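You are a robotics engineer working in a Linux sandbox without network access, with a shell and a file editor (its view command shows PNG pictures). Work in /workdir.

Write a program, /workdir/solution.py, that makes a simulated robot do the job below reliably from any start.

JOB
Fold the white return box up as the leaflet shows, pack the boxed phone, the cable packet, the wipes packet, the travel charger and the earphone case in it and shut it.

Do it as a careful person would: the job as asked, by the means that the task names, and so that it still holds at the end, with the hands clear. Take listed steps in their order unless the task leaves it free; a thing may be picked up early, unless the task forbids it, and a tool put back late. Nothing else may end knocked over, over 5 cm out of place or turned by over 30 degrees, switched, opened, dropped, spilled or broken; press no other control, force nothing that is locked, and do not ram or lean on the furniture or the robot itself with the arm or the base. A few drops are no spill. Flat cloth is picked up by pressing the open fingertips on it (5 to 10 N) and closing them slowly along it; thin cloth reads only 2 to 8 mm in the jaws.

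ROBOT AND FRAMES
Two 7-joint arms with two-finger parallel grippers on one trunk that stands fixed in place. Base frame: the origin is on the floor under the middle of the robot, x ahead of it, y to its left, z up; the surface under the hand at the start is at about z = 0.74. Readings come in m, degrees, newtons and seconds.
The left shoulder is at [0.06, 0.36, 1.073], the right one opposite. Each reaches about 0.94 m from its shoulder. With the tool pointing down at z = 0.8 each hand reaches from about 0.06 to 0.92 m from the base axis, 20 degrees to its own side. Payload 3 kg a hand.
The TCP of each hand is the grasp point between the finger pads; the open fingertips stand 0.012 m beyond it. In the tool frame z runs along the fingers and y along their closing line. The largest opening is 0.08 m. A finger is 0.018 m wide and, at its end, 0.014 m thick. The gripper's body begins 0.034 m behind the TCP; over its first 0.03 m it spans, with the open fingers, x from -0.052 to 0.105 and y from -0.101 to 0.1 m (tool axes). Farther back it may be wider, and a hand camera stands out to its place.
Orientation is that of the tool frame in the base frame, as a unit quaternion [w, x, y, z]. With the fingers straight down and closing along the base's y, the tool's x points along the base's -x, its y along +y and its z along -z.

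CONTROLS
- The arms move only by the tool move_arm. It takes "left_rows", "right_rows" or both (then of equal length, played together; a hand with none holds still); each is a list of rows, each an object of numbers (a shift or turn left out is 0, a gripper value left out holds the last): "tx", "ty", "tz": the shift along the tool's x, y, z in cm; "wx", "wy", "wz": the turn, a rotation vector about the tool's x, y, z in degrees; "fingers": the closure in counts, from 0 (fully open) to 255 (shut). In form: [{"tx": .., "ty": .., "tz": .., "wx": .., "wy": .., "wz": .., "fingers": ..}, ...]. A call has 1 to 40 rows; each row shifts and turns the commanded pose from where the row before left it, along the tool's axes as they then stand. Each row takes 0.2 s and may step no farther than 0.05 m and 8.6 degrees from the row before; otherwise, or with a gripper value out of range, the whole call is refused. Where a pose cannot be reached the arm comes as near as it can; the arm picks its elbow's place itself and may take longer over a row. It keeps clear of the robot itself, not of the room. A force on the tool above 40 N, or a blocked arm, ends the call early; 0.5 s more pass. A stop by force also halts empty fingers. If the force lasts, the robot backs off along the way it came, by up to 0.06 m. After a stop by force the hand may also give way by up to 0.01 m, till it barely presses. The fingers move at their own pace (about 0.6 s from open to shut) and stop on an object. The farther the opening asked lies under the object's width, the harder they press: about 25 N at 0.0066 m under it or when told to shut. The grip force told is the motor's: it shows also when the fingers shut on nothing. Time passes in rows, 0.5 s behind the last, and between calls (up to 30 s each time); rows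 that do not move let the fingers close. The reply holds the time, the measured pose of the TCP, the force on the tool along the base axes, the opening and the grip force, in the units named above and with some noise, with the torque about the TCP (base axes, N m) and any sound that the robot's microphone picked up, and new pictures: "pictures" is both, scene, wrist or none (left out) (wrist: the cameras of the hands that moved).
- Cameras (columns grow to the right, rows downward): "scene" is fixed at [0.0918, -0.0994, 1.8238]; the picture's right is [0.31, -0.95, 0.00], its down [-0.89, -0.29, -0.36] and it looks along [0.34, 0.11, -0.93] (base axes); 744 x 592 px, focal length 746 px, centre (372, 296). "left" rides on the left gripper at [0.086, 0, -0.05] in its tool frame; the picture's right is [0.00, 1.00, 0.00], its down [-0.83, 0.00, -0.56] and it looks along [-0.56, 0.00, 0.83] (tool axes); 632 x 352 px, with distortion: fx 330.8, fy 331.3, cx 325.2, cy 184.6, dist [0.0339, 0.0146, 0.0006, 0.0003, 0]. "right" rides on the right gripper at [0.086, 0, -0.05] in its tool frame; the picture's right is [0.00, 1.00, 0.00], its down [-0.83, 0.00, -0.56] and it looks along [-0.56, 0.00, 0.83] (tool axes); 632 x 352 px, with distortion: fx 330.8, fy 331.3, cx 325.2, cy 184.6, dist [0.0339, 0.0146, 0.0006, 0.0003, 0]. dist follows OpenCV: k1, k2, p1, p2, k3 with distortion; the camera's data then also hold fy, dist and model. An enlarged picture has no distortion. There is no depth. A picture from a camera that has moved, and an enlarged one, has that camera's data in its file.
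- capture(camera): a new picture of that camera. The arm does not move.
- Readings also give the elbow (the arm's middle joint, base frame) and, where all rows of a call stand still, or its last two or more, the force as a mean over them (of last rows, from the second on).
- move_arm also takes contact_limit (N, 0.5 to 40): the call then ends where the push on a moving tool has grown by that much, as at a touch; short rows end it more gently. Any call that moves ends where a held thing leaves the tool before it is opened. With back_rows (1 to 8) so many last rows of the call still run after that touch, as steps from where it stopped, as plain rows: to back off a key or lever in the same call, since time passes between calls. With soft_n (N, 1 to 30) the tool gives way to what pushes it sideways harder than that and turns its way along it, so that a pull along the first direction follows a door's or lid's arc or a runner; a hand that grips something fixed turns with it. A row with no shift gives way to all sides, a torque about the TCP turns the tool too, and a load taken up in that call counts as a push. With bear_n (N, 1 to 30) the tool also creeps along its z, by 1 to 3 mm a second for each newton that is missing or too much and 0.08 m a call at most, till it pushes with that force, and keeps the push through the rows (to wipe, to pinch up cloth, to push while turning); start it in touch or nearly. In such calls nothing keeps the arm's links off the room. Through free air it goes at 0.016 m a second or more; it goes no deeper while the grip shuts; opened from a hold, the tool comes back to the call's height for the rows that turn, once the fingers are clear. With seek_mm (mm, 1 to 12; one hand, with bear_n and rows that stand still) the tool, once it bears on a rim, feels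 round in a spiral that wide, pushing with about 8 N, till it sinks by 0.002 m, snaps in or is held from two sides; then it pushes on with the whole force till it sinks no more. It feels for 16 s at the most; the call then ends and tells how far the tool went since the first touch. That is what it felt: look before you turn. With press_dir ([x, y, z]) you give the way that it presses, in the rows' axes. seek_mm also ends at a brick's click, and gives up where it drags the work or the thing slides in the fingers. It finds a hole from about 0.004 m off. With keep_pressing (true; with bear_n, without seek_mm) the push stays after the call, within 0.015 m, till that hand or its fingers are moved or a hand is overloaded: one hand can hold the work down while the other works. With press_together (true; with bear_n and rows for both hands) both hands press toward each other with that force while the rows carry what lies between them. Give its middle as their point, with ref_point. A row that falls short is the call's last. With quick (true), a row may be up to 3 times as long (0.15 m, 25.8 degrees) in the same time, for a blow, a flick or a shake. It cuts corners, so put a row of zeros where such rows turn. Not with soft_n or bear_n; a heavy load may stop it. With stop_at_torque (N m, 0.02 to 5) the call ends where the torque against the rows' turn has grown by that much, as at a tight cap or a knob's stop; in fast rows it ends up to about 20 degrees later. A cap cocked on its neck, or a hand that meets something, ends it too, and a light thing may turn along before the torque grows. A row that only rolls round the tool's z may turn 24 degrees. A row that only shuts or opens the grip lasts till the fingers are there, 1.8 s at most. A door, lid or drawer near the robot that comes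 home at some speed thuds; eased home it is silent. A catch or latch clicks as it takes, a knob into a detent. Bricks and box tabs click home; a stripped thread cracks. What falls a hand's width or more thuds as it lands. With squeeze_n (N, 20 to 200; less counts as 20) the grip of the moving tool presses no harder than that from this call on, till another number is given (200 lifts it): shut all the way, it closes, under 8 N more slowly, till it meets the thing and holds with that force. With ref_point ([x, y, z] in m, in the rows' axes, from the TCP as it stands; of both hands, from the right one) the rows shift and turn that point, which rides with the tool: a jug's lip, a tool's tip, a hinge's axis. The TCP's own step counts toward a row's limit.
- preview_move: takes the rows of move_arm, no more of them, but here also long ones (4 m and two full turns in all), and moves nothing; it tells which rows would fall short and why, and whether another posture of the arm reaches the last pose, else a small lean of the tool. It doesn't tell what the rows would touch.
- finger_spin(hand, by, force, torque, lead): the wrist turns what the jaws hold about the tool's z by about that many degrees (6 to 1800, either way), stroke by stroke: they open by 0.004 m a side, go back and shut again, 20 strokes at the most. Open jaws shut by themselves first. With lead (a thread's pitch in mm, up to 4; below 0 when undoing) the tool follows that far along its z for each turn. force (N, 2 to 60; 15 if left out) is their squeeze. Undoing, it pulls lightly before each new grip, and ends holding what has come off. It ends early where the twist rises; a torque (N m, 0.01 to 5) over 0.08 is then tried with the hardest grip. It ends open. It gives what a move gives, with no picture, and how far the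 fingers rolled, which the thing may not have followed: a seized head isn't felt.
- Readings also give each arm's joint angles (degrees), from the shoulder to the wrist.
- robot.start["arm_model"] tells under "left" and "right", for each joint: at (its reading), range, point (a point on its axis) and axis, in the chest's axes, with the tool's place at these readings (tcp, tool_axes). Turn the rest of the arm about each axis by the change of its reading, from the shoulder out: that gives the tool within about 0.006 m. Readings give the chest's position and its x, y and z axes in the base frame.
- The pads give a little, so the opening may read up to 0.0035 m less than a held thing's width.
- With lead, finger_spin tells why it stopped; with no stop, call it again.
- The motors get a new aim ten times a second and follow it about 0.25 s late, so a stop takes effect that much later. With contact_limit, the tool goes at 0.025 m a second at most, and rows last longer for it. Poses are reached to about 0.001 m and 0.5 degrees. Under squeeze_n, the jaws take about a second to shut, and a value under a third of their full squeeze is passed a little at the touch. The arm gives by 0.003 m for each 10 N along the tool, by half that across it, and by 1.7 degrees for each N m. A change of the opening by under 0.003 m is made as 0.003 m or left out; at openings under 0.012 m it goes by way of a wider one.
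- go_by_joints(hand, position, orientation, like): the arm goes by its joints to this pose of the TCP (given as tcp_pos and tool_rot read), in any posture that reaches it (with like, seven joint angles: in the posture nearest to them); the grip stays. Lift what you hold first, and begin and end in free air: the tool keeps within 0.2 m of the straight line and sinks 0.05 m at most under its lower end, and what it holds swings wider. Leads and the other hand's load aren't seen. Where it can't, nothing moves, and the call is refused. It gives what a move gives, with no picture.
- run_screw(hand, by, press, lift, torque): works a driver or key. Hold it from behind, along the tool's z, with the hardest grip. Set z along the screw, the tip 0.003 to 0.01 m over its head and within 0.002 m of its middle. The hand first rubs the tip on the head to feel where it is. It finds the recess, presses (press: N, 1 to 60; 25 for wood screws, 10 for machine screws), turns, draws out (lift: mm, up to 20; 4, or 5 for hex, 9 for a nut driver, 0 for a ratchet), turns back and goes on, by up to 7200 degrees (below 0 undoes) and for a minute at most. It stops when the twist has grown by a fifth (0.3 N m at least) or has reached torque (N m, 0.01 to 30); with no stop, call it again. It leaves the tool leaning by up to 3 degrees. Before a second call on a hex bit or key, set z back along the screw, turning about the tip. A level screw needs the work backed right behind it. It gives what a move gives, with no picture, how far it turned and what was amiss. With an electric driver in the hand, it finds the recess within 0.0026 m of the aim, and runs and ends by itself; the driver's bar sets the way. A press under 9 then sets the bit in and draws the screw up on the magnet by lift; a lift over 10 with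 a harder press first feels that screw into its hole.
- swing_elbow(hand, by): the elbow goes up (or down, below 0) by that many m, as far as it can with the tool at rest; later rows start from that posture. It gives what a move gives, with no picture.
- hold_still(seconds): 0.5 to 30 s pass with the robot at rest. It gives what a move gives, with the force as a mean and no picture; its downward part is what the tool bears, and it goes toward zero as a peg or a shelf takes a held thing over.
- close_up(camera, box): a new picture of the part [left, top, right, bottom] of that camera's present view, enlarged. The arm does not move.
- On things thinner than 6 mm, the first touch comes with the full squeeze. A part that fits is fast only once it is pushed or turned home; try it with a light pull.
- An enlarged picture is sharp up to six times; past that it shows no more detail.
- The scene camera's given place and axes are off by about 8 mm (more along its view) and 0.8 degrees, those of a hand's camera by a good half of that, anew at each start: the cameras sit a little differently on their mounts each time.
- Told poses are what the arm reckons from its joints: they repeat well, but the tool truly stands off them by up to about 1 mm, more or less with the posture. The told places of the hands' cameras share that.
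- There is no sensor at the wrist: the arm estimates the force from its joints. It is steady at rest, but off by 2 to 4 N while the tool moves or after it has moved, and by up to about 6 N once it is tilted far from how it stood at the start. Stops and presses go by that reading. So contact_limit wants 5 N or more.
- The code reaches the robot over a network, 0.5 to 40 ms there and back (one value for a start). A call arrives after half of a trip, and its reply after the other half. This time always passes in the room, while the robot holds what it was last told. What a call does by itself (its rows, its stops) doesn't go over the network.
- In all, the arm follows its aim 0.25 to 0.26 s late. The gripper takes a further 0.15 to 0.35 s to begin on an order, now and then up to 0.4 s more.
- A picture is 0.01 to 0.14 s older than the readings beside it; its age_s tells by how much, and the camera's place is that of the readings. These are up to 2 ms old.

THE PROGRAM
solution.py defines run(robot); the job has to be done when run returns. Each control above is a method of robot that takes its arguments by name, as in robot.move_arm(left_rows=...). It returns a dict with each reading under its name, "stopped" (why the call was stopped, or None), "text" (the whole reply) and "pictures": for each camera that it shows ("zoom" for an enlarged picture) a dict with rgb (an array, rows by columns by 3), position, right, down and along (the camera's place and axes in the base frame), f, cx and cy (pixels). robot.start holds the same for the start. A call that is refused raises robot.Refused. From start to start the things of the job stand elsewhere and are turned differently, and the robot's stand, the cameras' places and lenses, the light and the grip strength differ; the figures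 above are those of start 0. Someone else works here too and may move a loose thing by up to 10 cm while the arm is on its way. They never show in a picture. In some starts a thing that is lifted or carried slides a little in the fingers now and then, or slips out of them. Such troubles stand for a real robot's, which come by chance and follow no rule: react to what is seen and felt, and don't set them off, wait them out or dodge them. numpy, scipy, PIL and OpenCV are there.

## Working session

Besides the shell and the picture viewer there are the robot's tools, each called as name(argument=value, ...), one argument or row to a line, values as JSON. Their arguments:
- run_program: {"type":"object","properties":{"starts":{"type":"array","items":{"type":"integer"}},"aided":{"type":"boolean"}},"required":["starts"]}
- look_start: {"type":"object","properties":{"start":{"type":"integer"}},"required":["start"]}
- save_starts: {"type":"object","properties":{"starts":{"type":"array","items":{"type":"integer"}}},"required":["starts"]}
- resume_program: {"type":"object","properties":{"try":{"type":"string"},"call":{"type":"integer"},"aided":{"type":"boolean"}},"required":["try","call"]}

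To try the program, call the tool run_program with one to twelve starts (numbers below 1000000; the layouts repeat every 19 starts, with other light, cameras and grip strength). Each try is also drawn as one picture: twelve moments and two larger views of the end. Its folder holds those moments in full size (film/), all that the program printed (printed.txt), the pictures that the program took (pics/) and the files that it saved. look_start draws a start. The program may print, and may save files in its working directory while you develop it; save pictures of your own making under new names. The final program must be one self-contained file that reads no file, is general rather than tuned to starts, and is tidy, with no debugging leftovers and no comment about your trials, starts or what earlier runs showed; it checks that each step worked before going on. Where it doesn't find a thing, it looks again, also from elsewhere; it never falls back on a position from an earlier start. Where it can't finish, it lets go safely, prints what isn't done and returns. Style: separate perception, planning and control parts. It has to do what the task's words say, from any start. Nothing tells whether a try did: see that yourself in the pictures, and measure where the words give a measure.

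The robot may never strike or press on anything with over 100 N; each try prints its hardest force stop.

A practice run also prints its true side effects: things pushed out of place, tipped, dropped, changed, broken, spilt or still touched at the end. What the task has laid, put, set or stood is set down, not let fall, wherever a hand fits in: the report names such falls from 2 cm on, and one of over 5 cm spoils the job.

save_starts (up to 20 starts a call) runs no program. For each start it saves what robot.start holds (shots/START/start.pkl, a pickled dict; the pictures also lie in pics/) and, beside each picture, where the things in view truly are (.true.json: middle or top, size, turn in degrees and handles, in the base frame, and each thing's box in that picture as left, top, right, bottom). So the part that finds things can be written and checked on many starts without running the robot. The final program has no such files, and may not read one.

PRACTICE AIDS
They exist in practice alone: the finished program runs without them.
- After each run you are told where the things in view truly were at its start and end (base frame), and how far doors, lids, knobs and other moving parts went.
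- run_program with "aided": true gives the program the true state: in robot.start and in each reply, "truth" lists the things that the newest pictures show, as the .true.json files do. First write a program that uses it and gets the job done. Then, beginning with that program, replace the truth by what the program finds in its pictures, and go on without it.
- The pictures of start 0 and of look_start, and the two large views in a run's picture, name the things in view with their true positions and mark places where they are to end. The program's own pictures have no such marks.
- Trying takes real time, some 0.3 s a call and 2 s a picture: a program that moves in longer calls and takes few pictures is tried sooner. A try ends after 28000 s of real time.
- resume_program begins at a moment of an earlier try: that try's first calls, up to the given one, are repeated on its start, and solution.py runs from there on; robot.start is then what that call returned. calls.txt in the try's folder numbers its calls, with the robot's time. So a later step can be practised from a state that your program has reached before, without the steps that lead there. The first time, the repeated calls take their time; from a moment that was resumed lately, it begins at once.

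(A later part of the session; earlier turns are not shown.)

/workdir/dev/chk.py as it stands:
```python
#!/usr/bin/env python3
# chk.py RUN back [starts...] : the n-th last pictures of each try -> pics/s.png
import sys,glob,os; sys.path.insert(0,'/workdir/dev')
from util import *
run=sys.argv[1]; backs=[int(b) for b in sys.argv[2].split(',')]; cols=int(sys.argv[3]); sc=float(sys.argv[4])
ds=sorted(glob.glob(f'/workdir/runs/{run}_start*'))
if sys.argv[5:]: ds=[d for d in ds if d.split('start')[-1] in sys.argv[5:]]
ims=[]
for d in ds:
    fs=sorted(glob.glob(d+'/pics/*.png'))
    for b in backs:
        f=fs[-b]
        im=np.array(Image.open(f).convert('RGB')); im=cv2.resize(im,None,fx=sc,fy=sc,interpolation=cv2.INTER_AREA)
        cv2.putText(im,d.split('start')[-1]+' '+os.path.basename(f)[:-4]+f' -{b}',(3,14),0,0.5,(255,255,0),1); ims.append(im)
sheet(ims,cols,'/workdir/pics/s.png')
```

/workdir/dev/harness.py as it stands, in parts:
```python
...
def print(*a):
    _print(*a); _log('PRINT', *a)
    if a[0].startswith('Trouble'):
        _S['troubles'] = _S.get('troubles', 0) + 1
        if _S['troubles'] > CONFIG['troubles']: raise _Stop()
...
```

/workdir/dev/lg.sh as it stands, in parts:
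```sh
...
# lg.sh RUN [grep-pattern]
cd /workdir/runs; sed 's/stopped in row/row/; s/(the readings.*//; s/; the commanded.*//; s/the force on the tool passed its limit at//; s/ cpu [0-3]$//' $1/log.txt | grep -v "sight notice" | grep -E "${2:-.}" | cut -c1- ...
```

View /workdir/pics/s.png

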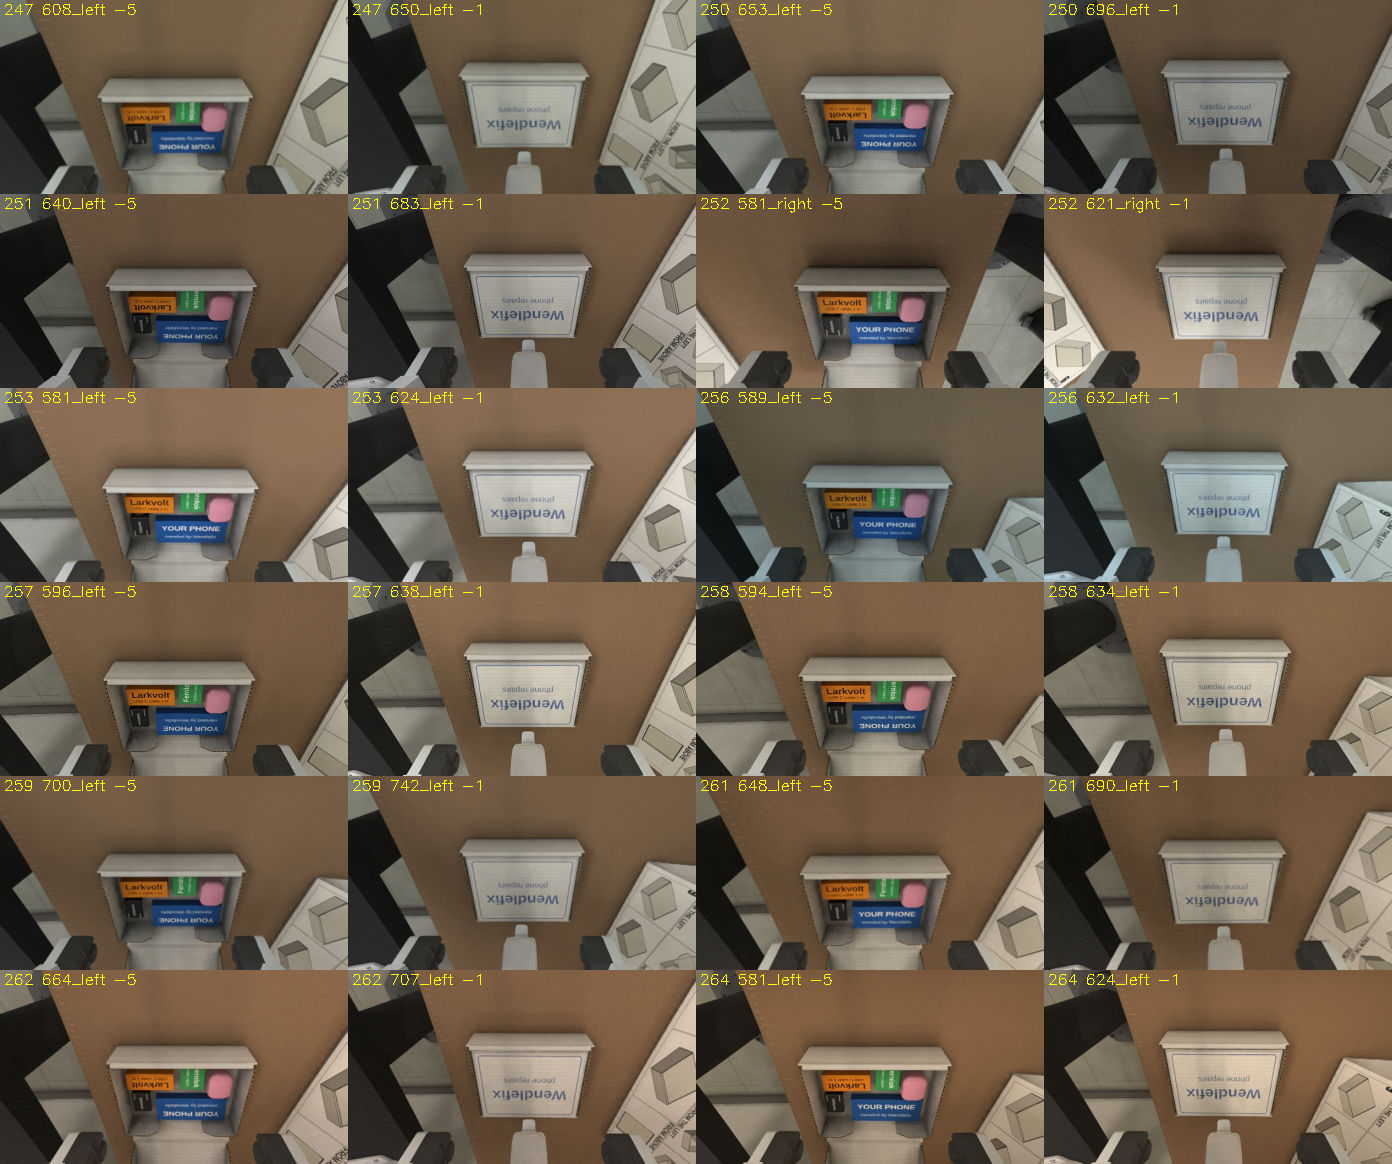

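View /workdir/runs/082_start259/film.png

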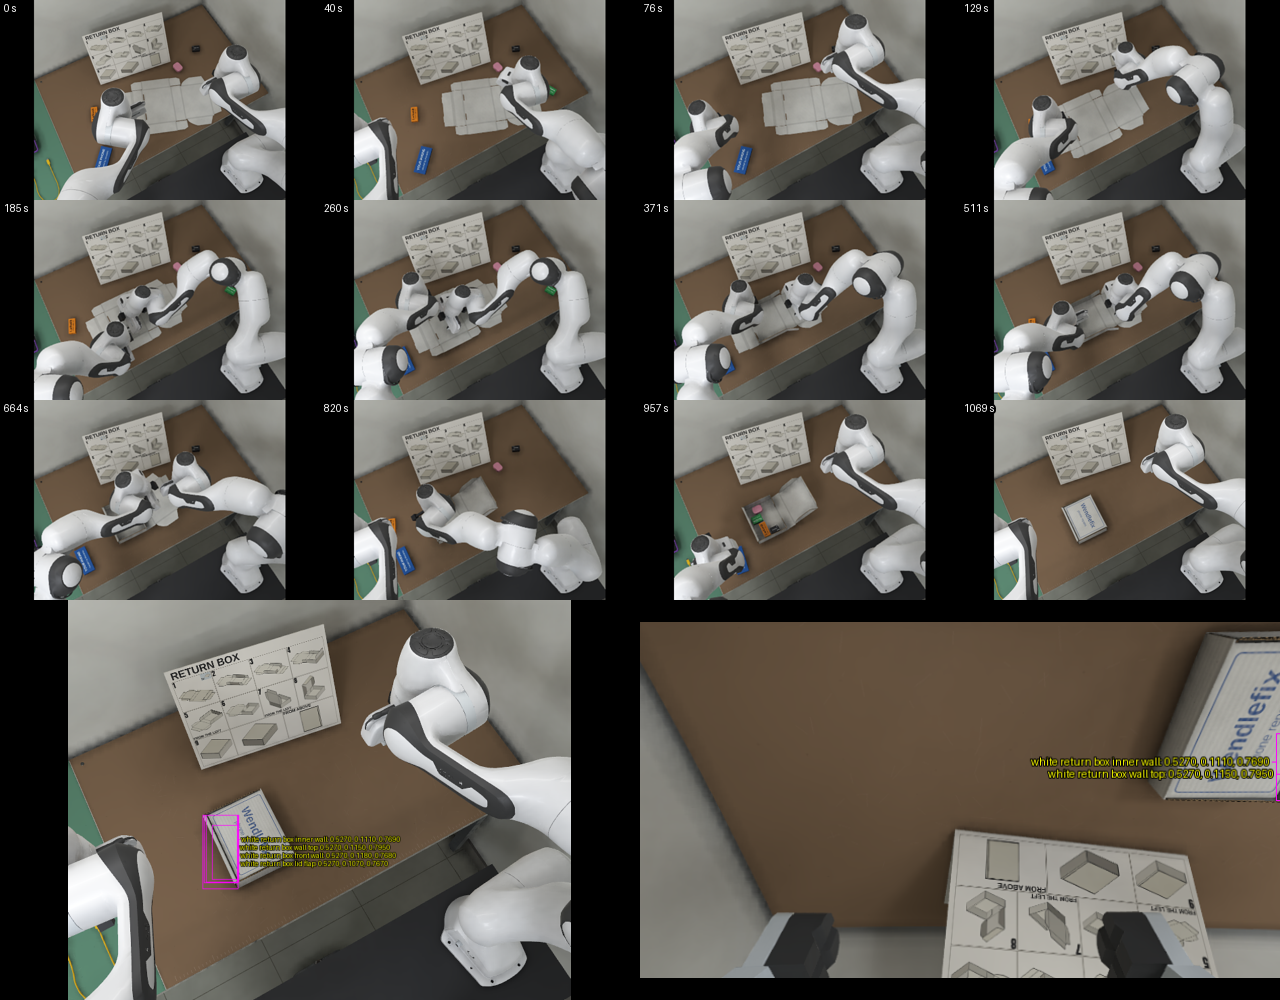

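run_program(
  starts=[248,249,254,255,260,263,265],
)

```text
start 248: the program ran to its end; ended at 1075 s after 722 calls; force stops 2, the hardest at 40 N; side effects: none; picture: runs/083_start248/film.png
truly, at the start (base frame, m): white return box middle [0.534, -0.162, 0.741], turned -173.0 degrees; boxed phone middle [0.616, 0.263, 0.748], turned 107.0 degrees; white return box inside top [0.534, -0.164, 0.743], turned -173.0 degrees; cable packet middle [0.659, 0.112, 0.75], turned -147.0 degrees; wipes packet middle [0.782, -0.472, 0.749], turned 80.0 degrees; travel charger middle [0.514, -0.587, 0.751], turned 74.0 degrees; earphone case middle [0.856, -0.411, 0.751], turned 65.0 degrees; white return box inner wall middle [0.514, 0.004, 0.741], turned to -0.0 degrees (shut 90.0, open 0.0); white return box wall top middle [0.518, -0.025, 0.741], turned to -0.0 degrees (shut 90.0, open 0.0); white return box left front ear middle [0.649, -0.04, 0.741], turned to -0.0 degrees (shut 90.0, open 0.0); white return box right lid wing middle [0.443, -0.389, 0.741], turned to 0.0 degrees (shut 90.0, open 0.0); white return box front wall middle [0.521, -0.055, 0.741], turned to -0.0 degrees (shut 90.0, open 0.0); white return box right back ear middle [0.42, -0.284, 0.741], turned to 0.0 degrees (shut 90.0, open 0.0); white return box lid middle [0.559, -0.372, 0.741], turned to 0.0 degrees (shut 90.0, open 0.0); white return box back wall middle [0.547, -0.27, 0.741], turned to -0.0 degrees (shut 90.0, open 0.0); white return box lid flap middle [0.571, -0.47, 0.741], turned to 0.0 degrees (shut 90.0, open 0.0)
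truly, at the end (base frame, m): white return box wall top middle [0.572, 0.112, 0.795], turned to 85.7 degrees (shut 90.0, open 0.0)
truly, parts that move: white return box inner wall turns from 90 (shut) to 0 (open) degrees: -0 at the start, -0 to 120.7 on the way, 93.5 at the end; white return box wall top turns from 90 (shut) to 0 (open) degrees: -0 at the start, -0.1 to 87 on the way, 85.7 at the end; white return box left front ear turns from 90 (shut) to 0 (open) degrees: -0 at the start, -26.4 to 154.1 on the way, 89.6 at the end; white return box right lid wing turns from 90 (shut) to 0 (open) degrees: 0 at the start, 0 to 153.8 on the way, 90.4 at the end; white return box front wall turns from 90 (shut) to 0 (open) degrees: -0 at the start, -0 to 90.6 on the way, 89.5 at the end; white return box right back ear turns from 90 (shut) to 0 (open) degrees: 0 at the start, -48.4 to 154.9 on the way, 90.6 at the end; white return box lid turns from 90 (shut) to 0 (open) degrees: 0 at the start, -0.1 to 93.2 on the way, 93.2 at the end; white return box back wall turns from 90 (shut) to 0 (open) degrees: -0 at the start, -0.6 to 90.5 on the way, 88.8 at the end
Trouble folding the side: the left hand stopped: stopped in row 6 (right hand): the force on the tool passed its limit at 40 N (the readings are from after the stop); the commanded pose is now the measured one.
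Trouble folding the side: the left hand stopped: stopped in row 5 (right hand): the force on the tool passed its limit at 40 N (the readings are from after the stop); the commanded pose is now the measured one.
Trouble packing the cable packet: the left hand stopped: stopped in row 9 (left hand): the held thing left the tool; the commanded pose is now the measured one.
The box is folded, packed and shut.

start 249: the program ran to its end; ended at 917 s after 583 calls; force stops 0; side effects: none; picture: runs/083_start249/film.png
truly, at the start (base frame, m): white return box middle [0.573, -0.007, 0.741], turned 4.0 degrees; boxed phone middle [0.816, 0.343, 0.748], turned -33.0 degrees; white return box inside top [0.572, -0.005, 0.743], turned 4.0 degrees; cable packet middle [0.505, 0.399, 0.75], turned 13.0 degrees; wipes packet middle [0.612, -0.268, 0.749], turned -14.0 degrees; travel charger middle [0.509, -0.461, 0.751], turned 161.0 degrees; earphone case middle [0.779, -0.36, 0.751], turned -122.0 degrees; white return box lid middle [0.558, 0.204, 0.741], turned to 0.0 degrees (shut 90.0, open 0.0); white return box left lid wing middle [0.44, 0.199, 0.741], turned to 0.0 degrees (shut 90.0, open 0.0); white return box back wall middle [0.565, 0.101, 0.741], turned to -0.0 degrees (shut 90.0, open 0.0); white return box lid flap middle [0.551, 0.302, 0.741], turned to 0.0 degrees (shut 90.0, open 0.0); white return box left back ear middle [0.437, 0.091, 0.741], turned to 0.0 degrees (shut 90.0, open 0.0); white return box left front ear middle [0.453, -0.123, 0.741], turned to -0.0 degrees (shut 90.0, open 0.0); white return box inner wall middle [0.584, -0.174, 0.741], turned to -0.0 degrees (shut 90.0, open 0.0); white return box wall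 top middle [0.582, -0.145, 0.741], turned to -0.0 degrees (shut 90.0, open 0.0); white return box right lid wing middle [0.674, 0.216, 0.741], turned to 0.0 degrees (shut 90.0, open 0.0)
truly, at the end (base frame, m): white return box middle [0.571, -0.037, 0.741], turned 0.0 degrees; boxed phone middle [0.547, 0.007, 0.751], turned 180.0 degrees; white return box inside top [0.571, -0.035, 0.743], turned 0.0 degrees; cable packet middle [0.621, -0.061, 0.753], turned 0.0 degrees; wipes packet middle [0.552, -0.073, 0.752], turned -90.0 degrees; travel charger middle [0.64, -0.015, 0.754], turned -87.0 degrees; earphone case middle [0.504, -0.053, 0.754], turned -90.0 degrees; white return box wall top middle [0.571, -0.115, 0.795], turned to 86.9 degrees (shut 90.0, open 0.0)
truly, parts that move: white return box lid turns from 90 (shut) to 0 (open) degrees: 0 at the start, -0.1 to 94.2 on the way, 94.2 at the end; white return box left lid wing turns from 90 (shut) to 0 (open) degrees: 0 at the start, 0 to 153.5 on the way, 89.8 at the end; white return box back wall turns from 90 (shut) to 0 (open) degrees: -0 at the start, -0.7 to 90.5 on the way, 88.3 at the end; white return box lid flap turns from 90 (shut) to 0 (open) degrees: 0 at the start, 0 to 103.8 on the way, 85.6 at the end; white return box left back ear turns from 90 (shut) to 0 (open) degrees: 0 at the start, -45.2 to 154.3 on the way, 90.1 at the end; white return box left front ear turns from 90 (shut) to 0 (open) degrees: -0 at the start, -18.6 to 153.9 on the way, 89.6 at the end; white return box inner wall turns from 90 (shut) to 0 (open) degrees: -0 at the start, -0 to 123.4 on the way, 92.3 at the end; white return box wall top turns from 90 (shut) to 0 (open) degrees: -0 at the start, -0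 to 87.4 on the way, 86.9 at the end
The box is folded, packed and shut.

start 254: the program ran to its end; ended at 1022 s after 657 calls; force stops 2, the hardest at 40 N; side effects: none; picture: runs/083_start254/film.png
truly, at the start (base frame, m): white return box middle [0.617, -0.097, 0.741], turned 163.0 degrees; boxed phone middle [0.515, 0.273, 0.748], turned -48.0 degrees; white return box inside top [0.617, -0.099, 0.743], turned 163.0 degrees; cable packet middle [0.71, 0.261, 0.75], turned 173.0 degrees; wipes packet middle [0.555, -0.524, 0.749], turned 81.0 degrees; travel charger middle [0.454, -0.46, 0.751], turned 85.0 degrees; earphone case middle [0.453, -0.599, 0.751], turned -152.0 degrees; white return box right front ear middle [0.526, 0.043, 0.741], turned to -0.0 degrees (shut 90.0, open 0.0); white return box lid flap middle [0.526, -0.394, 0.741], turned to 0.0 degrees (shut 90.0, open 0.0); white return box right side middle [0.494, -0.06, 0.741], turned to 0.0 degrees (shut 90.0, open 0.0); white return box lid middle [0.555, -0.299, 0.741], turned to 0.0 degrees (shut 90.0, open 0.0); white return box right lid wing middle [0.442, -0.268, 0.741], turned to 0.0 degrees (shut 90.0, open 0.0); white return box right back ear middle [0.463, -0.163, 0.741], turned to 0.0 degrees (shut 90.0, open 0.0); white return box left lid wing middle [0.667, -0.337, 0.741], turned to 0.0 degrees (shut 90.0, open 0.0); white return box front wall middle [0.649, 0.006, 0.741], turned to -0.0 degrees (shut 90.0, open 0.0); white return box wall top middle [0.657, 0.035, 0.741], turned to -0.0 degrees (shut 90.0, open 0.0)
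truly, at the end (base frame, m): white return box wall top middle [0.584, 0.116, 0.795], turned to 86.3 degrees (shut 90.0, open 0.0)
truly, parts that move: white return box right front ear turns from 90 (shut) to 0 (open) degrees: -0 at the start, -18.1 to 153.8 on the way, 89.6 at the end; white return box lid flap turns from 90 (shut) to 0 (open) degrees: 0 at the start, 0 to 104.4 on the way, 85.5 at the end; white return box right side turns from 90 (shut) to 0 (open) degrees: 0 at the start, 0 to 152.5 on the way, 89.6 at the end; white return box lid turns from 90 (shut) to 0 (open) degrees: 0 at the start, -0.1 to 94.3 on the way, 94.3 at the end; white return box right lid wing turns from 90 (shut) to 0 (open) degrees: 0 at the start, 0 to 155.9 on the way, 91.3 at the end; white return box right back ear turns from 90 (shut) to 0 (open) degrees: 0 at the start, -44.3 to 153.7 on the way, 89.7 at the end; white return box left lid wing turns from 90 (shut) to 0 (open) degrees: 0 at the start, 0 to 152.7 on the way, 89.4 at the end; white return box front wall turns from 90 (shut) to 0 (open) degrees: -0 at the start, -0 to 91 on the way, 89.5 at the end
Trouble folding the side: the left hand stopped: stopped in row 14 (right hand): the force on the tool passed its limit at 40 N (the readings are from after the stop); the commanded pose is now the measured one.
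The box is folded, packed and shut.

start 255: the program ran to its end; ended at 938 s after 571 calls; force stops 0; side effects: none; picture: runs/083_start255/film.png
truly, at the start (base frame, m): white return box middle [0.502, -0.014, 0.741], turned 177.0 degrees; boxed phone middle [0.452, 0.429, 0.748], turned -30.0 degrees; white return box inside top [0.502, -0.015, 0.743], turned 177.0 degrees; cable packet middle [0.37, 0.25, 0.75], turned -161.0 degrees; wipes packet middle [0.507, -0.411, 0.749], turned -101.0 degrees; travel charger middle [0.595, -0.47, 0.751], turned -32.0 degrees; earphone case middle [0.358, -0.402, 0.751], turned -89.0 degrees; white return box lid flap middle [0.484, -0.323, 0.741], turned to 0.0 degrees (shut 90.0, open 0.0); white return box left front ear middle [0.636, 0.086, 0.741], turned to -0.0 degrees (shut 90.0, open 0.0); white return box lid middle [0.49, -0.224, 0.741], turned to 0.0 degrees (shut 90.0, open 0.0); white return box right lid wing middle [0.372, -0.221, 0.741], turned to 0.0 degrees (shut 90.0, open 0.0); white return box inner wall middle [0.512, 0.154, 0.741], turned to -0.0 degrees (shut 90.0, open 0.0); white return box wall top middle [0.51, 0.124, 0.741], turned to -0.0 degrees (shut 90.0, open 0.0); white return box front wall middle [0.509, 0.095, 0.741], turned to -0.0 degrees (shut 90.0, open 0.0); white return box left lid wing middle [0.607, -0.235, 0.741], turned to 0.0 degrees (shut 90.0, open 0.0); white return box left side middle [0.63, -0.021, 0.741], turned to 0.0 degrees (shut 90.0, open 0.0)
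truly, at the end (base frame, m): white return box wall top middle [0.53, 0.115, 0.795], turned to 86.2 degrees (shut 90.0, open 0.0); white return box front wall middle [0.53, 0.118, 0.768], turned to 89.5 degrees (shut 90.0, open 0.0); white return box inner wall middle [0.53, 0.111, 0.769], turned to 93.0 degrees (shut 90.0, open 0.0)
truly, parts that move: white return box lid flap turns from 90 (shut) to 0 (open) degrees: 0 at the start, -0.1 to 105 on the way, 86.3 at the end; white return box left front ear turns from 90 (shut) to 0 (open) degrees: -0 at the start, -27.4 to 153.6 on the way, 89.6 at the end; white return box lid turns from 90 (shut) to 0 (open) degrees: 0 at the start, -0.1 to 93.7 on the way, 93.7 at the end; white return box right lid wing turns from 90 (shut) to 0 (open) degrees: 0 at the start, 0 to 156.2 on the way, 91.9 at the end; white return box inner wall turns from 90 (shut) to 0 (open) degrees: -0 at the start, -0 to 121.1 on the way, 93 at the end; white return box wall top turns from 90 (shut) to 0 (open) degrees: -0 at the start, -0 to 87 on the way, 86.2 at the end; white return box front wall turns from 90 (shut) to 0 (open) degrees: -0 at the start, -0 to 91.1 on the way, 89.5 at the end; white return box left lid wing turns from 90 (shut) to 0 (open) degrees: 0 at the start, 0 to 154.4 on the way, 90.7 at the end
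The box is folded, packed and shut.

start 260: the program ran to its end; ended at 994 s after 650 calls; force stops 2, the hardest at 40 N; side effects: none; picture: runs/083_start260/film.png
truly, at the start (base frame, m): white return box middle [0.556, -0.044, 0.741], turned 166.0 degrees; boxed phone middle [0.477, 0.338, 0.748], turned -108.0 degrees; white return box inside top [0.555, -0.046, 0.743], turned 166.0 degrees; cable packet middle [0.643, 0.203, 0.75], turned -168.0 degrees; wipes packet middle [0.748, -0.413, 0.749], turned -164.0 degrees; travel charger middle [0.643, -0.407, 0.751], turned 39.0 degrees; earphone case middle [0.49, -0.513, 0.751], turned -164.0 degrees; white return box inner wall middle [0.597, 0.118, 0.741], turned to -0.0 degrees (shut 90.0, open 0.0); white return box wall top middle [0.59, 0.09, 0.741], turned to -0.0 degrees (shut 90.0, open 0.0); white return box lid flap middle [0.479, -0.344, 0.741], turned to 0.0 degrees (shut 90.0, open 0.0); white return box left front ear middle [0.706, 0.028, 0.741], turned to -0.0 degrees (shut 90.0, open 0.0); white return box front wall middle [0.582, 0.061, 0.741], turned to -0.0 degrees (shut 90.0, open 0.0); white return box left lid wing middle [0.617, -0.281, 0.741], turned to 0.0 degrees (shut 90.0, open 0.0); white return box lid middle [0.504, -0.249, 0.741], turned to 0.0 degrees (shut 90.0, open 0.0); leaflet middle [0.858, -0.043, 0.873], turned -97.0 degrees; white return box left side middle [0.68, -0.076, 0.741], turned to 0.0 degrees (shut 90.0, open 0.0)
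truly, at the end (base frame, m): white return box wall top middle [0.515, 0.111, 0.795], turned to 86.7 degrees (shut 90.0, open 0.0); white return box front wall middle [0.515, 0.114, 0.768], turned to 89.5 degrees (shut 90.0, open 0.0); white return box inner wall middle [0.515, 0.107, 0.769], turned to 92.5 degrees (shut 90.0, open 0.0)
truly, parts that move: white return box inner wall turns from 90 (shut) to 0 (open) degrees: -0 at the start, -0 to 121.1 on the way, 92.5 at the end; white return box wall top turns from 90 (shut) to 0 (open) degrees: -0 at the start, -0 to 87.1 on the way, 86.7 at the end; white return box lid flap turns from 90 (shut) to 0 (open) degrees: 0 at the start, 0 to 104.7 on the way, 87.3 at the end; white return box left front ear turns from 90 (shut) to 0 (open) degrees: -0 at the start, -28.8 to 153.4 on the way, 89.6 at the end; white return box front wall turns from 90 (shut) to 0 (open) degrees: -0 at the start, -0 to 90.8 on the way, 89.5 at the end; white return box left lid wing turns from 90 (shut) to 0 (open) degrees: 0 at the start, 0 to 152.8 on the way, 89.8 at the end; white return box lid turns from 90 (shut) to 0 (open) degrees: 0 at the start, -0.1 to 92.9 on the way, 92.9 at the end; white return box left side turns from 90 (shut) to 0 (open) degrees: 0 at the start, 0 to 148.6 on the way, 89.5 at the end
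Trouble folding the side: the left hand stopped: stopped in row 13 (right hand): the force on the tool passed its limit at 40 N (the readings are from after the stop); the commanded pose is now the measured one.
Trouble folding the wing: the right hand stopped: stopped in row 3 (right hand): the force on the tool passed its limit at 40 N (the readings are from after the stop); the commanded pose is now the measured one.
Trouble packing the cable packet: the fingers did not close on the cable packet.
The box is folded, packed and shut.

start 263: the program ran to its end; ended at 893 s after 577 calls; force stops 0; side effects: none; picture: runs/083_start263/film.png
truly, at the start (base frame, m): white return box middle [0.658, -0.025, 0.741], turned 167.0 degrees; boxed phone middle [0.445, 0.12, 0.748], turned 94.0 degrees; white return box inside top [0.657, -0.027, 0.743], turned 167.0 degrees; cable packet middle [0.62, 0.255, 0.75], turned 154.0 degrees; wipes packet middle [0.641, -0.467, 0.749], turned -170.0 degrees; travel charger middle [0.515, -0.437, 0.751], turned 24.0 degrees; earphone case middle [0.461, -0.335, 0.751], turned 76.0 degrees; white return box right lid wing middle [0.496, -0.209, 0.741], turned to 0.0 degrees (shut 90.0, open 0.0); white return box lid flap middle [0.59, -0.328, 0.741], turned to 0.0 degrees (shut 90.0, open 0.0); white return box lid middle [0.611, -0.232, 0.741], turned to 0.0 degrees (shut 90.0, open 0.0); white return box right side middle [0.533, 0.003, 0.741], turned to 0.0 degrees (shut 90.0, open 0.0); white return box right back ear middle [0.509, -0.102, 0.741], turned to 0.0 degrees (shut 90.0, open 0.0); white return box right front ear middle [0.556, 0.108, 0.741], turned to -0.0 degrees (shut 90.0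, open 0.0); white return box back wall middle [0.634, -0.131, 0.741], turned to -0.0 degrees (shut 90.0, open 0.0); white return box left lid wing middle [0.725, -0.261, 0.741], turned to 0.0 degrees (shut 90.0, open 0.0); white return box front wall middle [0.681, 0.08, 0.741], turned to -0.0 degrees (shut 90.0, open 0.0)
truly, at the end (base frame, m): white return box wall top middle [0.58, 0.118, 0.795], turned to 86.7 degrees (shut 90.0, open 0.0)
truly, parts that move: white return box right lid wing turns from 90 (shut) to 0 (open) degrees: 0 at the start, 0 to 152.9 on the way, 89.8 at the end; white return box lid flap turns from 90 (shut) to 0 (open) degrees: 0 at the start, 0 to 101.9 on the way, 87.2 at the end; white return box lid turns from 90 (shut) to 0 (open) degrees: 0 at the start, -0.1 to 92.9 on the way, 92.9 at the end; white return box right side turns from 90 (shut) to 0 (open) degrees: 0 at the start, 0 to 153.2 on the way, 89.5 at the end; white return box right back ear turns from 90 (shut) to 0 (open) degrees: 0 at the start, -46.5 to 155.6 on the way, 89.6 at the end; white return box right front ear turns from 90 (shut) to 0 (open) degrees: -0 at the start, -19.3 to 153.5 on the way, 89.6 at the end; white return box back wall turns from 90 (shut) to 0 (open) degrees: -0 at the start, -1.5 to 90.5 on the way, 89.2 at the end; white return box left lid wing turns from 90 (shut) to 0 (open) degrees: 0 at the start, 0 to 155.2 on the way, 91 at the end
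The box is folded, packed and shut.

start 265: the program ran to its end; ended at 1073 s after 702 calls; force stops 4, the hardest at 40 N; side effects: none; picture: runs/083_start265/film.png
truly, at the start (base frame, m): white return box middle [0.611, -0.036, 0.741], turned 168.0 degrees; boxed phone middle [0.649, 0.28, 0.748], turned -143.0 degrees; white return box inside top [0.61, -0.038, 0.743], turned 168.0 degrees; cable packet middle [0.853, 0.173, 0.75], turned -115.0 degrees; wipes packet middle [0.746, -0.388, 0.749], turned 170.0 degrees; travel charger middle [0.847, -0.157, 0.751], turned -59.0 degrees; earphone case middle [0.581, -0.445, 0.751], turned 91.0 degrees; white return box inner wall middle [0.645, 0.128, 0.741], turned to -0.0 degrees (shut 90.0, open 0.0); white return box right front ear middle [0.508, 0.096, 0.741], turned to -0.0 degrees (shut 90.0, open 0.0); white return box wall top middle [0.639, 0.099, 0.741], turned to -0.0 degrees (shut 90.0, open 0.0); white return box front wall middle [0.633, 0.07, 0.741], turned to -0.0 degrees (shut 90.0, open 0.0); white return box lid middle [0.566, -0.243, 0.741], turned to -0.0 degrees (shut 90.0, open 0.0); white return box right lid wing middle [0.451, -0.221, 0.741], turned to 0.0 degrees (shut 90.0, open 0.0); white return box lid flap middle [0.546, -0.339, 0.741], turned to 0.0 degrees (shut 90.0, open 0.0); white return box right side middle [0.485, -0.009, 0.741], turned to 0.0 degrees (shut 90.0, open 0.0); white return box left front ear middle [0.758, 0.042, 0.741], turned to -0.0 degrees (shut 90.0, open 0.0)
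truly, at the end (base frame, m): white return box wall top middle [0.617, 0.116, 0.795], turned to 85.5 degrees (shut 90.0, open 0.0)
truly, parts that move: white return box inner wall turns from 90 (shut) to 0 (open) degrees: -0 at the start, -0 to 121.2 on the way, 93.7 at the end; white return box right front ear turns from 90 (shut) to 0 (open) degrees: -0 at the start, -42.7 to 154.5 on the way, 89.6 at the end; white return box wall top turns from 90 (shut) to 0 (open) degrees: -0 at the start, -0 to 86.2 on the way, 85.5 at the end; white return box front wall turns from 90 (shut) to 0 (open) degrees: -0 at the start, -0.1 to 90.8 on the way, 89.5 at the end; white return box lid turns from 90 (shut) to 0 (open) degrees: -0 at the start, -0.1 to 93.9 on the way, 93.9 at the end; white return box right lid wing turns from 90 (shut) to 0 (open) degrees: 0 at the start, 0 to 156 on the way, 91.8 at the end; white return box lid flap turns from 90 (shut) to 0 (open) degrees: 0 at the start, 0 to 105.4 on the way, 85.9 at the end; white return box right side turns from 90 (shut) to 0 (open) degrees: 0 at the start, 0 to 152.2 on the way, 89.6 at the end
Trouble folding the side: the left hand stopped: stopped in row 15 (right hand): the force on the tool passed its limit at 40 N (the readings are from after the stop); the commanded pose is now the measured one.
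Trouble folding the side: the left hand stopped: stopped in row 6 (right hand): the force on the tool passed its limit at 40 N (the readings are from after the stop); the commanded pose is now the measured one.
Trouble folding the side: the left hand stopped: stopped in row 7 (right hand): the force on the tool passed its limit at 40 N (the readings are from after the stop); the commanded pose is now the measured one.
Trouble folding the side: the left hand stopped: stopped in row 12 (right hand): the force on the tool passed its limit at 40 N (the readings are from after the stop); the commanded pose is now the measured one.
The box is folded, packed and shut.
```

```bash
cd /workdir; grep -n -i -E "open\(|pickle|truth|debug|trial|\brun [0-9]|start [0-9]|todo|import " solution.py; grep -n "print(" solution.py; python3 - <<'E'
import ast,re
src=open('/workdir/solution.py').read(); t=ast.parse(src)
names=[n.name for n in ast.walk(t) if isinstance(n,(ast.FunctionDef,ast.ClassDef))]+[x.id for n in t.body if isinstance(n,ast.Assign) for g in n.targets for x in ast.walk(g) if isinstance(x,ast.Name)]
print('unused:',[n for n in set(names) if len(re.findall(r'\b'+n+r'\b',src))<2])
E
grep -n -A1 "^# ====" solution.py | grep -v "====" | grep "#"; sed -n '/^class Mover/,/def sight(/p' solution.py | head -12; sed -n '/    def take(self/,/def holds/p' solution.py
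```

```text
6:import itertools
7:from collections import namedtuple
8:from functools import partial
10:import cv2
11:import numpy as np
12:from scipy.optimize import least_squares
13:from scipy.spatial.transform import Rotation
221:    def footprint(self, frame, margin=0.0):
227:        corners = self.footprint(frame) + UP * self.size[2]
1393:        corners = THINGS[name].footprint(place)
1524:                print('Trouble %s: %s.' % (what, failure))
1811:        zones = zones + [THINGS[other].footprint(place) for other, place in self.things.items() if other != name]
1905:            return polygon_gap(THINGS[name].footprint(self.things[name]), THINGS[other].footprint(self.things[other]))
1918:                gaps = [polygon_gap(THINGS[name].footprint(frame), zone) for zone in zones]
1941:            x, y, _ = self.box.frame.from_base(THINGS[name].footprint(self.things[name])).T
1950:            print('The %s stays where it has fallen, in the box.' % name)
2336:        print('The box is folded, packed and shut.')
2338:        print('Stopped: %s. Not done: %s.' % (failure, '; '.join(name for name, _ in steps)))
2342:        print('The hands could not be taken away: %s.' % failure)
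unused: ['run']
16-# Geometry
116-# Models: the box and the things to pack
277-# Models: the arm and the hand
431-# Perception
881-# Planning: ways for the arms
1028-# Planning: the folds, in the box frame
1269-# Planning: the work place, and where the things are taken and put
1402-# Control: the arms
1485-# Control: skills that all steps share
1722-# Control: moving the things
1956-# Control: folding and shutting the box
2208-# Control: the job as a whole
class Mover(Worker):
    """Finds the things, puts them aside and packs them."""

    # ---- finding things ----

    def search(self, names):
        """Look for these things all over the table and in the box."""
        found = {name: [] for name in names}
        for number in range(len(OUTLOOKS)):
            for hand in HANDS:
                self.retire(hand, number)
            for view in [self.eyes.view(hand) for hand in HANDS]:
    def take(self, name, grip):
        """Close the fingers on a thing; if that fails, see where it lies now."""
        hand, pose = grip.hand, self.grasp(name, grip)
        try:
            self.arms.move({hand: [pose.shifted(UP * 0.045), pose.shifted(UP * 0.022)]})
            self.arms.move({hand: [pose]}, contact_limit=8)
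            self.arms.move({hand: [STILL.opened(0)]}, squeeze_n=35)
            self.arms.wait(0.5)
            if not self.holds(grip):
                raise Failed('the fingers did not close on the %s' % name)
        except Failed:
            self.arms.attempt({hand: [STILL.opened(pose.opening)]})
            self.arms.move({hand: [pose.shifted(UP * HOVER)]})
            self.sight(hand, name)
            raise

    def holds(self, grip):
```

```bash
cd /workdir; python3 dev/chk.py 083 5,1 4 0.55; cmp solution.py runs/083_start248/solution.py && cmp solution.py dev/final_v4.py && echo same; cat runs/082_*/printed.txt runs/083_*/printed.txt | sed -e 's/stopped in row [0-9]*//' -e 's/(the readings.*//' -e 's/; the commanded.*//' | sort | uniq -c | sort -rn | cut -c1-170; grep -l "passed its limit" runs/08[23]_*/printed.txt | wc -l
```

```text
same
     19 The box is folded, packed and shut.
     17 Trouble folding the side: the left hand stopped:  (right hand): the force on the tool passed its limit at 40 N 
      2 Trouble packing the cable packet: the fingers did not close on the cable packet.
      1 Trouble packing the cable packet: the left hand stopped:  (left hand): the held thing left the tool
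      1 Trouble packing the boxed phone: the left hand stopped:  (left hand): the force on the tool changed by as much as was asked
      1 Trouble making room: the left hand stopped:  (left hand): the force on the tool changed by as much as was asked
      1 Trouble making room: the fingers did not close on the travel charger.
      1 Trouble folding the wing: the right hand stopped:  (right hand): the force on the tool passed its limit at 40 N 
10
```

View /workdir/pics/s.png

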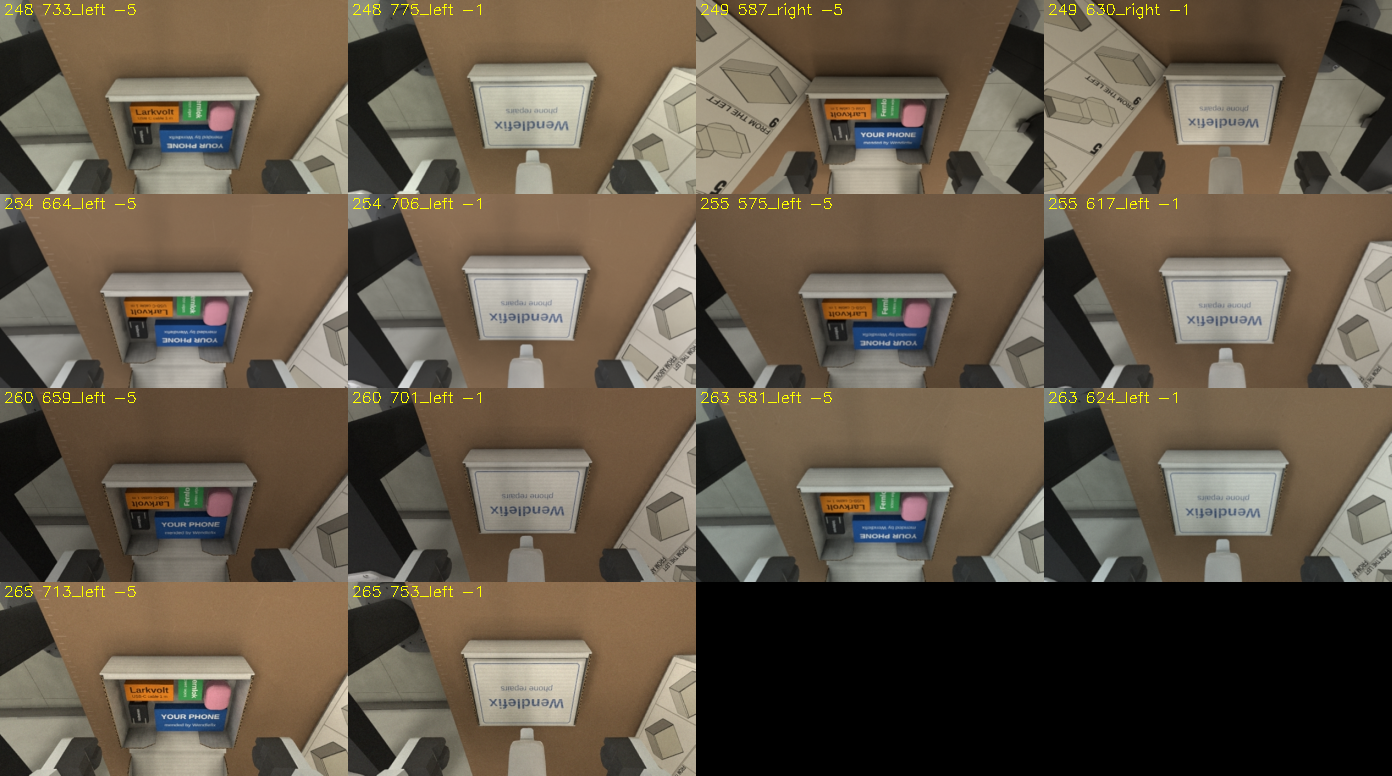

